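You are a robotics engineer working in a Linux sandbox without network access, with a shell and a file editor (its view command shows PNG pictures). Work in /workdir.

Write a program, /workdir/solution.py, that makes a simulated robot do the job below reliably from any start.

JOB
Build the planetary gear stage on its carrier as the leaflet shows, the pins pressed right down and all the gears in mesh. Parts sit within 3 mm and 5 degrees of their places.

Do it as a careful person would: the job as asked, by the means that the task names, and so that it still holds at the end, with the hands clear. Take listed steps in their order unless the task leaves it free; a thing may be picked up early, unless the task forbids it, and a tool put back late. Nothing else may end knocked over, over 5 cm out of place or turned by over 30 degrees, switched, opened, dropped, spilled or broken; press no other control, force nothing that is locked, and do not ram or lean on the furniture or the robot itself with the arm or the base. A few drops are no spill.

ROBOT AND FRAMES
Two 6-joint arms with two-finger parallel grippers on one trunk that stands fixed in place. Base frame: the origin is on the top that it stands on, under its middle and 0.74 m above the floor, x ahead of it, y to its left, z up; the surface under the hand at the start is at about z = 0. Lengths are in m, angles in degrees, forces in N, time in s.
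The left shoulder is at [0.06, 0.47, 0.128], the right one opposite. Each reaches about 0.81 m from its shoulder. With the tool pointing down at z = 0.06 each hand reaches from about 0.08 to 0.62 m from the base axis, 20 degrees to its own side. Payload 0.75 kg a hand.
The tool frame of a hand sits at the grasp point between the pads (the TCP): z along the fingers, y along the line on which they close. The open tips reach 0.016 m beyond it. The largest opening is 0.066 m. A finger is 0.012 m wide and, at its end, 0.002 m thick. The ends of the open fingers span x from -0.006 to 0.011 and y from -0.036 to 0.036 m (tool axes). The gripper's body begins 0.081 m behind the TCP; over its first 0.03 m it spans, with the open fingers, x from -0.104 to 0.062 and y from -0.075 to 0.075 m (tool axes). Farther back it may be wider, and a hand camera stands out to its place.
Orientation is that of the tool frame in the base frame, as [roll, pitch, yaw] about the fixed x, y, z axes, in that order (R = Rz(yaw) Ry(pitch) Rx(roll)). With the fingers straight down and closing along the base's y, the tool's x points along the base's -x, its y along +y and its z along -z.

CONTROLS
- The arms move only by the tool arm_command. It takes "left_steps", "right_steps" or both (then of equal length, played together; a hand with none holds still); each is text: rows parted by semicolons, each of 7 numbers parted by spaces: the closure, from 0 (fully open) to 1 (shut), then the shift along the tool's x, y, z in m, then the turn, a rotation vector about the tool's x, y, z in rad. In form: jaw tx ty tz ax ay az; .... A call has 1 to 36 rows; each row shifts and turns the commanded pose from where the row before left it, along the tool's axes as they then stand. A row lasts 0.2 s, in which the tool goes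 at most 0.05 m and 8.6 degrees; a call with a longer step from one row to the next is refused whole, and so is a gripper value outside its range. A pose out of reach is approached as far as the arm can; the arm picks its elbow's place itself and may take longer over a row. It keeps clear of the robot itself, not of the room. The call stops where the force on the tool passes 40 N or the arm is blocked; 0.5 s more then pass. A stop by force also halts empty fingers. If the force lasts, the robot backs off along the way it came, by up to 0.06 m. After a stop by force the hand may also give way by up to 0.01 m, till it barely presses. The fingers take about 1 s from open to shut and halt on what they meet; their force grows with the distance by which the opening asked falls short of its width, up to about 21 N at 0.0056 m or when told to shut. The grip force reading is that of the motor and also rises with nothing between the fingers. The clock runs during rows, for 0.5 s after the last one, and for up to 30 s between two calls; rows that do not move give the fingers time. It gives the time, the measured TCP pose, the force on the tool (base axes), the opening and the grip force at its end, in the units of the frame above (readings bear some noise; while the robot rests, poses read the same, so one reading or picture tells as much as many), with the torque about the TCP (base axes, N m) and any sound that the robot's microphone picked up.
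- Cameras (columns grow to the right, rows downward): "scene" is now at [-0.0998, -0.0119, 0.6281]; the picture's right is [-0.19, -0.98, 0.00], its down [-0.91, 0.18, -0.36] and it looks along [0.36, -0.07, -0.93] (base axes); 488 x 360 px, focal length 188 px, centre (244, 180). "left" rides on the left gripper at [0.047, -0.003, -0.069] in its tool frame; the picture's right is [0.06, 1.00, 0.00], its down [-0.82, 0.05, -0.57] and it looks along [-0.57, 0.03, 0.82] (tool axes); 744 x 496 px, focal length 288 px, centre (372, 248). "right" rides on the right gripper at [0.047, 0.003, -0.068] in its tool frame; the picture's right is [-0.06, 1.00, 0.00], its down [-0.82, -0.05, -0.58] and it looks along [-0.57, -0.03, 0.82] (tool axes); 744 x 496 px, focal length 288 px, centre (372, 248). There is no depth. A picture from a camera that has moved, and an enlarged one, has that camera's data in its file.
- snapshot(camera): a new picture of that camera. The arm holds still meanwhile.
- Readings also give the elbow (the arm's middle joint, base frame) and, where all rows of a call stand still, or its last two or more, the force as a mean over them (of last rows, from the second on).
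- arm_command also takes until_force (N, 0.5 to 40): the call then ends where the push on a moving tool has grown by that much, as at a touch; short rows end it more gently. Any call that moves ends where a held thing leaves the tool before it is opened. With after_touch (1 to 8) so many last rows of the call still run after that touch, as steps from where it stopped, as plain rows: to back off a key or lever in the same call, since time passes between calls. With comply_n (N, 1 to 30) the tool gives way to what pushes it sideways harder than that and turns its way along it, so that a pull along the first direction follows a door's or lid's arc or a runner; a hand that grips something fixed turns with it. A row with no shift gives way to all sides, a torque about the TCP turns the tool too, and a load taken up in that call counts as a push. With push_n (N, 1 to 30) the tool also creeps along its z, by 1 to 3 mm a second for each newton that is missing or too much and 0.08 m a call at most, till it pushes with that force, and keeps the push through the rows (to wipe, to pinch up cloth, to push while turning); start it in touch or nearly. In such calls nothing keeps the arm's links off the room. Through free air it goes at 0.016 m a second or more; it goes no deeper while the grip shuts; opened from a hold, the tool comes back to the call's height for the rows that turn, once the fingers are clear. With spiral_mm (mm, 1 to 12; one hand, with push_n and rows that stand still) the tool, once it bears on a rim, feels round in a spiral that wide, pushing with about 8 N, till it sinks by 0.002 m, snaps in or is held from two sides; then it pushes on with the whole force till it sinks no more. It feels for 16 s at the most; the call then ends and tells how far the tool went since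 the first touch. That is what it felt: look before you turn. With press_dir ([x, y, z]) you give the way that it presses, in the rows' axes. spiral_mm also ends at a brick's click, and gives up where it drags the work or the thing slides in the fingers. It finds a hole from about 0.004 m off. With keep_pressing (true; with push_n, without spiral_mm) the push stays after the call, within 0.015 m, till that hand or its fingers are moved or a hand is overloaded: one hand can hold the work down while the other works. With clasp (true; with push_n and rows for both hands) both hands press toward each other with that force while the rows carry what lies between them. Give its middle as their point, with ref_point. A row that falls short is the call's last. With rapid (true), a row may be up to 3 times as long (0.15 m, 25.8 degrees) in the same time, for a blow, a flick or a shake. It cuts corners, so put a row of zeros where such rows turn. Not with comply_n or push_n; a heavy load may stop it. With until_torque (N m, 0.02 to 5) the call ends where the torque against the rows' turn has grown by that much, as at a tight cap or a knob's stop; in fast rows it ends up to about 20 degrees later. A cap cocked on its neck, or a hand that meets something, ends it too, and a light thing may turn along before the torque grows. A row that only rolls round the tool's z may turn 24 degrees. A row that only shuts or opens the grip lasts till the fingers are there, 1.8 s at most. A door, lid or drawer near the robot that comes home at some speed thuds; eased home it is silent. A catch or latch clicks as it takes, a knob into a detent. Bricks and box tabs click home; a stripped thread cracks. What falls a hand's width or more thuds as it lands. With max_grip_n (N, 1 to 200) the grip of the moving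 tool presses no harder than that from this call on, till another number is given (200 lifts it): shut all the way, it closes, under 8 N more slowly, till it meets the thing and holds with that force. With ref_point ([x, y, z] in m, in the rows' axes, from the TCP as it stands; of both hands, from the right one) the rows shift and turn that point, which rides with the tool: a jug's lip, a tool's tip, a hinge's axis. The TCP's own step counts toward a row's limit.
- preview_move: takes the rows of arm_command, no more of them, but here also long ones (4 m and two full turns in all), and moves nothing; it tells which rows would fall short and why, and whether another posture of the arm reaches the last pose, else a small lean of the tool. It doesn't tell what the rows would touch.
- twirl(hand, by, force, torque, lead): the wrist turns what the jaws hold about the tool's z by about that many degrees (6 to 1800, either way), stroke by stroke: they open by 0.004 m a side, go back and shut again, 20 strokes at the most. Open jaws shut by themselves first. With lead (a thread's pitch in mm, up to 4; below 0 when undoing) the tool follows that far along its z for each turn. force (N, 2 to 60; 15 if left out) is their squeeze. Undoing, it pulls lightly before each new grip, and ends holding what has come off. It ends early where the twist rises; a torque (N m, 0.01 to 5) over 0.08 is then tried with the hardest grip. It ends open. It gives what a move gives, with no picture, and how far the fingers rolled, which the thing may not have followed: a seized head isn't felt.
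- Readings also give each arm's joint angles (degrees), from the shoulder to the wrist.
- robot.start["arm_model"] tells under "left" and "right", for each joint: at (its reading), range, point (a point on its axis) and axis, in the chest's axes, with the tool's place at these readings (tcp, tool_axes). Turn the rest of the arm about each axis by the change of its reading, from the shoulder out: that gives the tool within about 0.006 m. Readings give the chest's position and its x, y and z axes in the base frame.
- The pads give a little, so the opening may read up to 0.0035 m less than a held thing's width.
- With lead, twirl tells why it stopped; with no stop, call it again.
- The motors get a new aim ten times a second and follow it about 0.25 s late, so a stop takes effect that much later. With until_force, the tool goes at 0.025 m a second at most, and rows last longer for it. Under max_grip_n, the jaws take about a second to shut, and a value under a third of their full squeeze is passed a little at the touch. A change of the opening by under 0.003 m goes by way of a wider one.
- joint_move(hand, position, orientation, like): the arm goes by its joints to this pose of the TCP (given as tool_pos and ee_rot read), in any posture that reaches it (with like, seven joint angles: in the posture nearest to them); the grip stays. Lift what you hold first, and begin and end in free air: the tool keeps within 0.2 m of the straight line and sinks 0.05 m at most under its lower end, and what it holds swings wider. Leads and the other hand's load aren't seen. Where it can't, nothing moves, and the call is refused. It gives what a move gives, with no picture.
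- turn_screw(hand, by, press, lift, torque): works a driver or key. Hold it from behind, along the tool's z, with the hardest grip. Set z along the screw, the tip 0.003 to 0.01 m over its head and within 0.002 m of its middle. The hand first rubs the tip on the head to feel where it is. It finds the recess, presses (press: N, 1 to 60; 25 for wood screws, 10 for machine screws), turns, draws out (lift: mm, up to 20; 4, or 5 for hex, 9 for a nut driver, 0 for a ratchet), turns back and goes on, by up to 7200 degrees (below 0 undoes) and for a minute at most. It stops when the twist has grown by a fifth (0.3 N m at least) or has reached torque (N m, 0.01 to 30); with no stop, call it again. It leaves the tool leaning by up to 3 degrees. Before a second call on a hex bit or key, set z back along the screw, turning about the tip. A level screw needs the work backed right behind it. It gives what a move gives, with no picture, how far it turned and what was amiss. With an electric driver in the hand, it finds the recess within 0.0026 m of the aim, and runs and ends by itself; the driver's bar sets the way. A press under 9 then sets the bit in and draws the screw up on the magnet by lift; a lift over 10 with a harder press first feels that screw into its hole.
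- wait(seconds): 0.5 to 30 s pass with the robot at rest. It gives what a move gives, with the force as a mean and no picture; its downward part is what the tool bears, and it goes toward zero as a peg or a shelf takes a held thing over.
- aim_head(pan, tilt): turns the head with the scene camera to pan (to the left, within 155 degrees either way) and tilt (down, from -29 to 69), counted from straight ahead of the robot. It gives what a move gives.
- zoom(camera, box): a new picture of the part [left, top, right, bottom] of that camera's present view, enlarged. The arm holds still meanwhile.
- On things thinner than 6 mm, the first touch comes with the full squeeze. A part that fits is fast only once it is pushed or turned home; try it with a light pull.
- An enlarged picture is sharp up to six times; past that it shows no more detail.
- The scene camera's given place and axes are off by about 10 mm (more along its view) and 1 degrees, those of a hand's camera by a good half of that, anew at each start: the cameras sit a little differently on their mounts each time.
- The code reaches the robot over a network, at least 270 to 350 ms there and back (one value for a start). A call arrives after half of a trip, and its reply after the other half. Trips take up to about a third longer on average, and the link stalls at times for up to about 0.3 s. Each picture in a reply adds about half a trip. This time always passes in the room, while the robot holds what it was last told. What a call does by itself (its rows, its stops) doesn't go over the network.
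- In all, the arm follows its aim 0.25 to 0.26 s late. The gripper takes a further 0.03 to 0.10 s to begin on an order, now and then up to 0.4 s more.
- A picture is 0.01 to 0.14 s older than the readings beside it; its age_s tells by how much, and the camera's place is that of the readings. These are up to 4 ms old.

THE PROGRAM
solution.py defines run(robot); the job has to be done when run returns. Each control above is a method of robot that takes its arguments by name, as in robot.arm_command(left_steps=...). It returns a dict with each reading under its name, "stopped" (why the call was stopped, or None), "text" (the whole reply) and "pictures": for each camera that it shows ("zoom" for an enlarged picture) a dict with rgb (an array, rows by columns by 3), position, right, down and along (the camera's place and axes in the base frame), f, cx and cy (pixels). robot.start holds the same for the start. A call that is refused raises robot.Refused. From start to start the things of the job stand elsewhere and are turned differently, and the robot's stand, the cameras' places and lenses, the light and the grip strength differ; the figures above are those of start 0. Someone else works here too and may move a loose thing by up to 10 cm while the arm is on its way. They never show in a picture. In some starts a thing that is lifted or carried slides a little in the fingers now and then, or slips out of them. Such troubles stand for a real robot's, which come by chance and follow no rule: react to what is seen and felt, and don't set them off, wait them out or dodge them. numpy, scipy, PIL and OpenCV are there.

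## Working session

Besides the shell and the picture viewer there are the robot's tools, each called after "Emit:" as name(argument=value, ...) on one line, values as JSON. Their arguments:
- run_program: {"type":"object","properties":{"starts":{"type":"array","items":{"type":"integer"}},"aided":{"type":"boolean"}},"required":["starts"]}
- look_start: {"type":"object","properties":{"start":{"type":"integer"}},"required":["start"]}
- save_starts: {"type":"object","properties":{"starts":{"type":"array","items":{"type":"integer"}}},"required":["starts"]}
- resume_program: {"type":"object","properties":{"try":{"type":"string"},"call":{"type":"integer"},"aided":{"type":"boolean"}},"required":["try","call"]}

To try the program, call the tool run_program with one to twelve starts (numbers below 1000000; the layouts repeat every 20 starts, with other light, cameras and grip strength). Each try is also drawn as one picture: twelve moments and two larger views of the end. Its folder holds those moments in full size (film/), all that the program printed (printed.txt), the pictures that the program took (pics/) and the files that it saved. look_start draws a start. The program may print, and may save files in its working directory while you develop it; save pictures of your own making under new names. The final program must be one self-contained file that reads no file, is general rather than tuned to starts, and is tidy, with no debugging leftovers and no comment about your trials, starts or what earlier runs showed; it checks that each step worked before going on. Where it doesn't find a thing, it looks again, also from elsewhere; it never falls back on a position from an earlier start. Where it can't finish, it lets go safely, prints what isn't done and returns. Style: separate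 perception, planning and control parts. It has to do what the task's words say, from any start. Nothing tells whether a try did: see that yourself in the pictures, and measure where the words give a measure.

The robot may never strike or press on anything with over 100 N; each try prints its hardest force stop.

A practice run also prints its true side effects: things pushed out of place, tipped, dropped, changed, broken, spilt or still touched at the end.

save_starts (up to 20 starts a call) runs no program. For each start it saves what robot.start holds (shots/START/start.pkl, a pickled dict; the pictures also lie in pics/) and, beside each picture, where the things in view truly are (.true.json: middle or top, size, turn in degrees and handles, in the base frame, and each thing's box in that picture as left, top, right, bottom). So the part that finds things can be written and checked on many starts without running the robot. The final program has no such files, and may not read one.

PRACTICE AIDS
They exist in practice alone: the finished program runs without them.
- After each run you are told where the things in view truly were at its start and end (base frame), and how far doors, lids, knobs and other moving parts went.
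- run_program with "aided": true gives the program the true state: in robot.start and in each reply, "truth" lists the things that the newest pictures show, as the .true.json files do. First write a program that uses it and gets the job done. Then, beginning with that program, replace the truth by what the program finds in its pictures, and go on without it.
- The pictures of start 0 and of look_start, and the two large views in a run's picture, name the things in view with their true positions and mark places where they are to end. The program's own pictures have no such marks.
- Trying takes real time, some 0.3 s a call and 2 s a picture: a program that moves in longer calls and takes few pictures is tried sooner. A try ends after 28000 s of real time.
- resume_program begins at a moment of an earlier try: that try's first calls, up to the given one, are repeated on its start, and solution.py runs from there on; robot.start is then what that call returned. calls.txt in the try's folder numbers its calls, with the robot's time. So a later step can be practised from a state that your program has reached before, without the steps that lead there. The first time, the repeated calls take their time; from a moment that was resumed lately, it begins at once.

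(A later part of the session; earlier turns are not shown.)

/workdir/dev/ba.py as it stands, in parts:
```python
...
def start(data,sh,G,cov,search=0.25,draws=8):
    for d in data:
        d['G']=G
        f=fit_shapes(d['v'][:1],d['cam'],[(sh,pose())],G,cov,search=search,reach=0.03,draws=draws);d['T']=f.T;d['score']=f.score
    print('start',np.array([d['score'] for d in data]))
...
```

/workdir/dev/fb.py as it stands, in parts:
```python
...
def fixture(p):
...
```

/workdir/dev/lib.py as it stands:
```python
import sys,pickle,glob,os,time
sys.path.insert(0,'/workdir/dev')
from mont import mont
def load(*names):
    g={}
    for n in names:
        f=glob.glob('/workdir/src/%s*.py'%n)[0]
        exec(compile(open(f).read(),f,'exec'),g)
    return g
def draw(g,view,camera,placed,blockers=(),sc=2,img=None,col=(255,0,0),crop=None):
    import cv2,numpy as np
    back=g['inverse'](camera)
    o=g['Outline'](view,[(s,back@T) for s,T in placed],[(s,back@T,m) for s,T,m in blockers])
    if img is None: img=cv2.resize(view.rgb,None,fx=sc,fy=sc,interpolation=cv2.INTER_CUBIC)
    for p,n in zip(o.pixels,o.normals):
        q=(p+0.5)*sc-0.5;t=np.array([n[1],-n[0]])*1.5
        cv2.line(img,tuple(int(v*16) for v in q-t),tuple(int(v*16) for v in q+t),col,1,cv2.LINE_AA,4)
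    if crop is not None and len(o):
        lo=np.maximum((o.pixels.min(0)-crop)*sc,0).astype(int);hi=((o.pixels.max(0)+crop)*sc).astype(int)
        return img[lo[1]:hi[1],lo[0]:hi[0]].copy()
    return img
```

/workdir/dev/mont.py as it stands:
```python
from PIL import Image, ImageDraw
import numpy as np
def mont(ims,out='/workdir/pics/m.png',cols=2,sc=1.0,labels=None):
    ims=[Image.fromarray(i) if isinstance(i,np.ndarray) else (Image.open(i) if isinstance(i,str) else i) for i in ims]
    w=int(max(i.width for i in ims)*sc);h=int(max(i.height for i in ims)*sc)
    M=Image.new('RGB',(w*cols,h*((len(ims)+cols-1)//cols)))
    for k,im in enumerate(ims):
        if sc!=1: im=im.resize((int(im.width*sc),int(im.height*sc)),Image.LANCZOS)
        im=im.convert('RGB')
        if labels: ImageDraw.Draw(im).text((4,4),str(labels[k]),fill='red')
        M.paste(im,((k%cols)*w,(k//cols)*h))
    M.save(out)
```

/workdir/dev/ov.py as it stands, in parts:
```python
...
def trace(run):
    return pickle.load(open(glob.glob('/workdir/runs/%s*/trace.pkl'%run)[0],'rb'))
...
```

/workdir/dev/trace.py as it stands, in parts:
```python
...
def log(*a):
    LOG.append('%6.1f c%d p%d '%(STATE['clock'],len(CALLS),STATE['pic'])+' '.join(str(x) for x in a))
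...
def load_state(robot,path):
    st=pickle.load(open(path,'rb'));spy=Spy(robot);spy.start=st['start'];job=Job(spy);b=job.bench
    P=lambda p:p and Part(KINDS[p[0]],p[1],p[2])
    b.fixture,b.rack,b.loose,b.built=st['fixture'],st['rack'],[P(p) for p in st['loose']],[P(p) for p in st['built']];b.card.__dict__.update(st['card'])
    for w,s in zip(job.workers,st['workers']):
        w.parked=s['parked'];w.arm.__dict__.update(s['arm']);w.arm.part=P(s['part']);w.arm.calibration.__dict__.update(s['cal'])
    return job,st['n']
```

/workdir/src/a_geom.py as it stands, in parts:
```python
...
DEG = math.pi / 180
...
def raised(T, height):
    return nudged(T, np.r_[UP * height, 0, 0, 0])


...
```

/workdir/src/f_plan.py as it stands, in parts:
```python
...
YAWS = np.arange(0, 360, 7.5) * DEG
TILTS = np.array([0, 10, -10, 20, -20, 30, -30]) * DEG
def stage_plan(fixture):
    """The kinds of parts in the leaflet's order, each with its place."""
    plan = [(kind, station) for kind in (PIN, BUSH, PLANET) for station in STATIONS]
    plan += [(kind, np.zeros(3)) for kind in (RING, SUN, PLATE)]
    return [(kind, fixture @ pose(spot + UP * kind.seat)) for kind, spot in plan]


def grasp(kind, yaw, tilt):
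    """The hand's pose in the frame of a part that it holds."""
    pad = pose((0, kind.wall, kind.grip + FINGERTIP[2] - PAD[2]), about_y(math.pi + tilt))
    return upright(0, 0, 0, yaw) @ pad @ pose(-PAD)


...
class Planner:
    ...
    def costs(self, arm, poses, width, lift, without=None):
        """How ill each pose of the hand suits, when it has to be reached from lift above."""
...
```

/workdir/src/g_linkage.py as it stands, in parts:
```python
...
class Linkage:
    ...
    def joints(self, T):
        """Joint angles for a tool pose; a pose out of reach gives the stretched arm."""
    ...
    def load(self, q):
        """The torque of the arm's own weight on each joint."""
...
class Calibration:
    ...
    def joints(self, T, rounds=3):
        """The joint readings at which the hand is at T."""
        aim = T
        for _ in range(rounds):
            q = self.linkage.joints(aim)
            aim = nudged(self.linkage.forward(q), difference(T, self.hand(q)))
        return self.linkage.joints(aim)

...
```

```bash
cd /workdir; python3 - <<'E'
import pickle,glob,collections
for f in glob.glob('runs/01[12]*/trace.pkl'):
    t=pickle.load(open(f,'rb'))
    print(f,collections.Counter(str(r.get('heard')) for n,k,r in t['calls'] if r.get('heard')),set(k for n,_,r in t['calls'] for k in r)-set(t['calls'][-1][2]))
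E
tail -22 runs/012_start16/log.txt | cut -c1-200
```

```text
runs/011_start1/trace.pkl Counter({'snap': 3}) {'left_gripper_width', 'left_ee_rot', 'right_mean force', 'chest position', 'right_force', 'right_gripper_width', 'left_mean force', 'chest axes', 'right_ee_rot', 'right_tool_pos', 'taken', 'left_finger_force', 'right_finger_force', 'head pan, tilt', '3.87 times; it has an f, cx and cy of its own', 'clock', "right joints allow a turn about the tool's z of", 'right_joint angles', 'left_joint angles', 'left_elbow', 'right_elbow', 'left_force', 'left_wrist_torque', 'heard', 'right_wrist_torque', "left joints allow a turn about the tool's z of", 'left_tool_pos'}
runs/012_start4/trace.pkl Counter({'snap': 2}) {'left_gripper_width', 'right_mean force', 'right_force', 'left_mean force', 'chest axes', 'right_ee_rot', '3.84 times; it has an f, cx and cy of its own', 'taken', '3.87 times; it has an f, cx and cy of its own', "right joints allow a turn about the tool's z of", 'left_joint angles', 'left_elbow', 'right_elbow', 'left_force', 'left_wrist_torque', 'left_tool_pos', 'left_ee_rot', 'chest position', '1.00 times; it has an f, cx and cy of its own', 'right_gripper_width', 'right_tool_pos', 'left_finger_force', 'right_finger_force', 'head pan, tilt', 'clock', 'right_joint angles', 'heard', 'right_wrist_torque', "left joints allow a turn about the tool's z of"}
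runs/012_start3/trace.pkl Counter({'snap': 2}) {'right_mean force', 'left_mean force', '3.75 times; it has an f, cx and cy of its own', 'heard', '1.60 times; it has an f, cx and cy of its own', "left joints allow a turn about the tool's z of", 'taken'}
runs/012_start1/trace.pkl Counter({'snap': 3}) {'left_gripper_width', 'stops so far', 'right_mean force', 'right_force', 'stopped in row 18 (left hand)', 'left_mean force', 'chest axes', 'right_ee_rot', 'taken', '3.87 times; it has an f, cx and cy of its own', "right joints allow a turn about the tool's z of", 'left_joint angles', 'left_elbow', 'right_elbow', 'left_force', 'left_wrist_torque', 'left_tool_pos', 'left_ee_rot', 'chest position', '1.00 times; it has an f, cx and cy of its own', 'right_gripper_width', 'right_tool_pos', 'left_finger_force', 'right_finger_force', 'head pan, tilt', 'clock', 'right_joint angles', 'heard', 'right_wrist_torque', "left joints allow a turn about the tool's z of"}
runs/011_start2/trace.pkl Counter({'snap': 3}) {'left_gripper_width', 'left_ee_rot', '3.97 times; it has an f, cx and cy of its own', 'right_mean force', 'chest position', 'right_force', 'right_gripper_width', 'left_mean force', 'chest axes', 'right_ee_rot', 'right_tool_pos', 'taken', 'left_finger_force', 'right_finger_force', 'head pan, tilt', 'clock', "right joints allow a turn about the tool's z of", 'right_joint angles', 'left_joint angles', 'left_elbow', 'right_elbow', 'left_force', 'left_wrist_torque', 'heard', 'right_wrist_torque', "left joints allow a turn about the tool's z of", 'left_tool_pos'}
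runs/012_start16/trace.pkl Counter() {'3.32 times; it has an f, cx and cy of its own', "right joints allow a turn about the tool's z of", 'right_mean force', 'left_mean force', '3.30 times; it has an f, cx and cy of its own', 'taken'}
  55.6 c21 p12   fit#7 v8 rack 0.78 n166 [ 0.71  0.05 -0.18  0.25 -0.02  0.04]
  55.6 c21 p12   fit#8 v8 pin 0.73 n62 [ 0.06  0.   -0.04 -0.06 -0.16 -0.  ]
  57.6 c22 p12 poise -> (True, array([-0.54,  0.37,  0.  , -0.18,  0.31, -0.23]), 'h -0.7', {'tries': 4})
  59.2 c23 p12 set_fingers -> 0.0 -> 10.5
  61.4 c24 p12 pick -> [ 0.02  0.   -0.69  0.38 -0.24  0.16]
  61.4 c24 p12 travel TROUBLE the left arm finds no clear way
  61.4 c24 p12 Traceback (most recent call last):
  File "solution.py", line 1528, in run
    w=job.install(kind,home)
  File "solution.py", line 1427, in install
    worker.place(home)
    ~~~~~~~~~~~~^^^^^^
  File "solution.py", line 1358, in place
    self.travel(None if goal is None else raised(goal, kind.entry + 12 * MM), 10 * MM)
    ~~~~~~~~~~~^^^^^^^^^^^^^^^^^^^^^^^^^^^^^^^^^^^^^^^^^^^^^^^^^^^^^^^^^^^^^^^^^^^^^^^
  File "solution.py", line 1474, in f
    try: r=old(self,*a,**k)
           ~~~^^^^^^^^^^^^^
  File "solution.py", line 1278, in travel
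    raise Trouble(f"the {self.arm.name} arm finds no clear way")
<run_path>.Trouble: the left arm finds no clear way
```

```bash
cd /workdir/dev; cat > q1.py <<'E'
from lib import *
g=load('a_','b_','c_','d_','e_','f_','g_','h_','i_','j_');globals().update(g)
exec(open('trace.py').read())
class R: start=None;Refused=Exception
job,n=load_state(R,glob.glob('/workdir/runs/012_start16/ckpt0.pkl')[0])
t=pickle.load(open('/workdir/runs/012_start16/trace.pkl','rb'))
print([l[:150] for l in open('/workdir/runs/012_start16/log.txt') if 'pick' in l or 'calibrate' in l or 'travel' in l])
arm=job.workers[0].arm
print(job.bench.fixture[:3,3],[(p.kind.name,p.T[:2,3].round(3)) for p in job.bench.loose])
for kind,home in stage_plan(job.bench.fixture)[:3]:
    part=job.bench.loose[0]
    for tilt in TILTS:
        c=job.planner.costs(arm,[home@grasp(kind,y,tilt) for y in YAWS],0.018,0.027);k=c.argmin()
        T=home@grasp(kind,YAWS[k],tilt)
        print(home[:2,3],round(tilt/DEG),c.min().round(1),arm.calibration.joints(T)/DEG,arm.calibration.joints(raised(T,0.05))/DEG)
E
python3 q1.py
```

```text
["  34.7 c11 p7 travel -> ('left', array([-0.66, -0.34, -0.91,  0.09,  0.7 ,  0.24]), 'q', array([-86.,  20.,  72.,  -1.,  78.,  -0.]))\n", "  39.5 c13 p8 travel -> ('left', array([ 1.96,  0.56, -0.71, -0.03, -0.13, -0.15]), 'q', array([-87.,  41.,  45.,  -0.,  96., -27.]))\n", "  44.1 c15 p9 travel -> ('left', array([-0.89,  0.03, -1.35,  0.21, -0.03, -0.02]), 'q', array([-80.,  29.,  68.,  -7.,  77.,  41.]))\n", '  44.1 c16 p10 calibrate -> (array([-0.77,  0.22, -0.14,  0.72, -1.52, -4.22, -0.02, -0.2 ]), array([-0.27, -0.92,  0.37,  0.27, -1.37, -0.56]), array', "  44.1 c16 p10 pick ('left', 'pin', array([34.85, 99.56,  4.  ]), 'tilt 10')\n", "  52.9 c18 p10 travel -> ('left', array([ 0.29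,  0.48, -2.5 ,  0.21, -0.01, -0.07]), 'q', array([-94.,   1., 115.,   2.,  57.,  -9.]))\n", '  61.4 c24 p12 pick -> [ 0.02  0.   -0.69  0.38 -0.24  0.16]\n', '  61.4 c24 p12 travel TROUBLE the left arm finds no clear way\n', '    self.travel(None if goal is None else raised(goal, kind.entry + 12 * MM), 10 * MM)\n', '  File "solution.py", line 1278, in travel\n']
[ 0.1 -0.1  0. ] [('pin', array([0.04, 0.1 ])), ('pin', array([0.04, 0.14])), ('pin', array([0.04, 0.18])), ('sun', array([0.04, 0.24])), ('ring', array([ 0.02, -0.24])), ('plate', array([ 0.21, -0.47])), ('planet', array([0.13, 0.14])), ('planet', array([0.24, 0.15])), ('planet', array([0.24, 0.06])), ('bush', array([ 0.25, -0.24])), ('bush', array([ 0.14, -0.28])), ('bush', array([ 0.25, -0.32]))]
[ 0.07 -0.1 ] 0 3.0 [-89.06  51.51  41.51   0.    87.97 -89.09] [-89.06  52.9   29.25   0.    98.82 -89.09]
[ 0.07 -0.1 ] 10 1.1 [ -86.01   44.36   55.61   -8.59   75.58 -121.79] [ -86.01   43.17   48.24   -8.37   84.08 -123.08]
[ 0.07 -0.1 ] -10 0.0 [-89.33  41.49  60.7   -0.12  68.79   0.68] [-89.33  39.88  54.    -0.11  77.12   0.66]
[ 0.07 -0.1 ] 20 0.9 [-81.97  44.66  57.03 -20.05  74.99 -99.99] [ -81.97   43.05   50.39  -19.5    82.77 -102.84]
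[ 0.07 -0.1 ] -20 0.4 [-83.87  39.06  66.9  -17.35  63.23  57.36] [-83.87  36.79  61.23 -16.37  70.85  54.85]
[ 0.07 -0.1 ] 30 1.0 [-78.33  47.3   55.26 -30.65  78.31 -87.03] [-78.33  45.38  49.2  -30.06  85.2  -91.11]
[ 0.07 -0.1 ] -30 0.8 [-80.86  35.79  75.82 -29.81  54.56  68.5 ] [-80.86  32.7   71.29 -27.51  61.28  64.17]
[ 0.12 -0.13] 0 inf [-84.96  67.13  11.24  -0.   102.62  95.01] [-84.96  62.65  11.24  -0.   107.08  95.01]
[ 0.12 -0.13] 10 2.9 [-85.88  49.1   46.79   3.25  75.62 161.04] [-85.88  49.06  37.32   3.16  85.13 161.58]
[ 0.12 -0.13] -10 1.7 [-84.81  50.44  44.09   0.42  76.5   -2.4 ] [-84.81  50.99  33.48   0.41  86.56  -2.33]
[ 0.12 -0.13] 20 1.3 [ -79.29   45.08   56.27  -16.1    66.84 -127.12] [ -79.29   43.53   49.52  -15.31   74.84 -129.49]
[ 0.12 -0.13] -20 0.0 [-84.97  40.8   63.78   1.02  56.45  -2.91] [-84.97  38.73  57.83   0.95  64.49  -2.76]
[ 0.12 -0.13] 30 1.2 [ -75.01   46.66   56.48  -29.8    68.3  -103.65] [ -75.01   44.65   50.58  -28.53   75.23 -107.72]
[ 0.12 -0.13] -30 0.0 [-85.14  34.7   77.8    2.14  38.52  -3.99] [-85.14  31.52  73.35   1.85  46.18  -3.59]
[ 0.12 -0.07] 0 0.1 [-84.12  44.3   55.01   0.    81.67  -1.64] [-84.12  43.27  47.32   0.    90.39  -1.64]
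[ 0.12 -0.07] 10 0.6 [-79.92  43.74  56.75 -10.11  81.05 -85.82] [-79.92  42.43  49.56  -9.99  89.44 -87.3 ]
[ 0.12 -0.07] -10 0.0 [-84.24  35.67  71.13   0.34  64.16  -1.88] [-84.24  33.37  65.41   0.32  72.21  -1.83]
[ 0.12 -0.07] 20 0.7 [-76.17  44.94  56.5  -20.06  82.29 -80.49] [-76.17  43.37  49.79 -19.87  90.09 -83.33]
[ 0.12 -0.07] -20 0.0 [-84.37  29.26  84.12   0.88  47.57  -2.38] [-84.37  26.1   79.37   0.79  55.52  -2.23]
[ 0.12 -0.07] 30 0.9 [-72.71  47.02  55.76 -29.67  84.57 -75.68] [-72.71  45.06  49.78 -29.53  91.49 -79.61]
[ 0.12 -0.07] -30 0.2 [-81.02  25.21  94.2  -14.9   33.42  26.86] [-81.02  21.27  90.17 -12.41  41.22  23.74]
```

```bash
cd /workdir; python3 - <<'E'
import pickle
s=pickle.load(open('shots/1/start.pkl','rb'))
m=s['arm_model']['left'];print({k:v for k,v in m.items() if k in('range',)})
E
ls shots; cat dev/t_scene.py
```

```text
{'range': [[-175.0, 175.0], [-104.0, 70.0], [0.0, 0.0], [2.0, 178.0], [-175.0, 175.0], [-105.0, 126.0], [-175.0, 175.0]]}
0
1
10
11
12
13
14
15
16
17
18
19
2
3
4
5
6
7
8
9
from scn import scenes
from lib import *
g=load('a_','b_','c_','d_');globals().update(g)
np.set_printoptions(precision=2,suppress=True,linewidth=200)
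names={BUSH:'flanged bronze bush',PLANET:'planet gear',RING:'ring gear',PLATE:'carrier plate'}
ims=[]
for i,full,pics,th in scenes():
    t0=time.time()
    o=Overview(View(stitch(pics)))
    fx=o.find([(FIXTURE,pose())],20*MM,120*DEG,2)
    rk=o.find([(RACK,pose())]+[(k.shape,pose(x)) for k,x in zip([PIN]*3+[SUN],RACK_SLOTS)],15*MM,180*DEG,2)
    sun=[t for t in th if t['name']=='sun gear shaft'][0]
    line='%d %.2f fix %.2f %s %.1f rack %s %s'%(i,o.score,fx[0].score,(fx[0].T[:2,3]*1e3).round(0),bearing(fx[0].T[:3,0])/DEG,np.array([f.score for f in rk]),((carry(rk[0].T,RACK_SLOTS[3])-sun['centre'])[:2]*1e3).round(0))
    for k,z,n in((BUSH,8,8),(PLANET,13,8),(RING,13,3),(PLATE,5,4)):
        fs=o.find([(k.shape,pose())],z*MM,k.period,n)
        T=np.array([t['centre'][:2] for t in th if t['name']==names[k]])
        e=[np.linalg.norm(T-f.T[:2,3],axis=1).min() for f in fs]
        good=[f.score for f,d in zip(fs,e) if d<0.015];bad=[f.score for f,d in zip(fs,e) if d>=0.015]
        line+=' | %s %d %.2f/%.2f e%.0f'%(k.name,len(good),min(good+[9]),max(bad+[0]),max([d for d in e if d<0.015]+[0])*1e3)
    print(line,'%.1fs'%(time.time()-t0))
    if i in(101,111): ims.append(draw(g,o.view,o.camera,[(STAND,pose()),(RING.shape,o.find([(RING.shape,pose())],.013)[0].T)],sc=1))
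mont(ims,cols=1)
```

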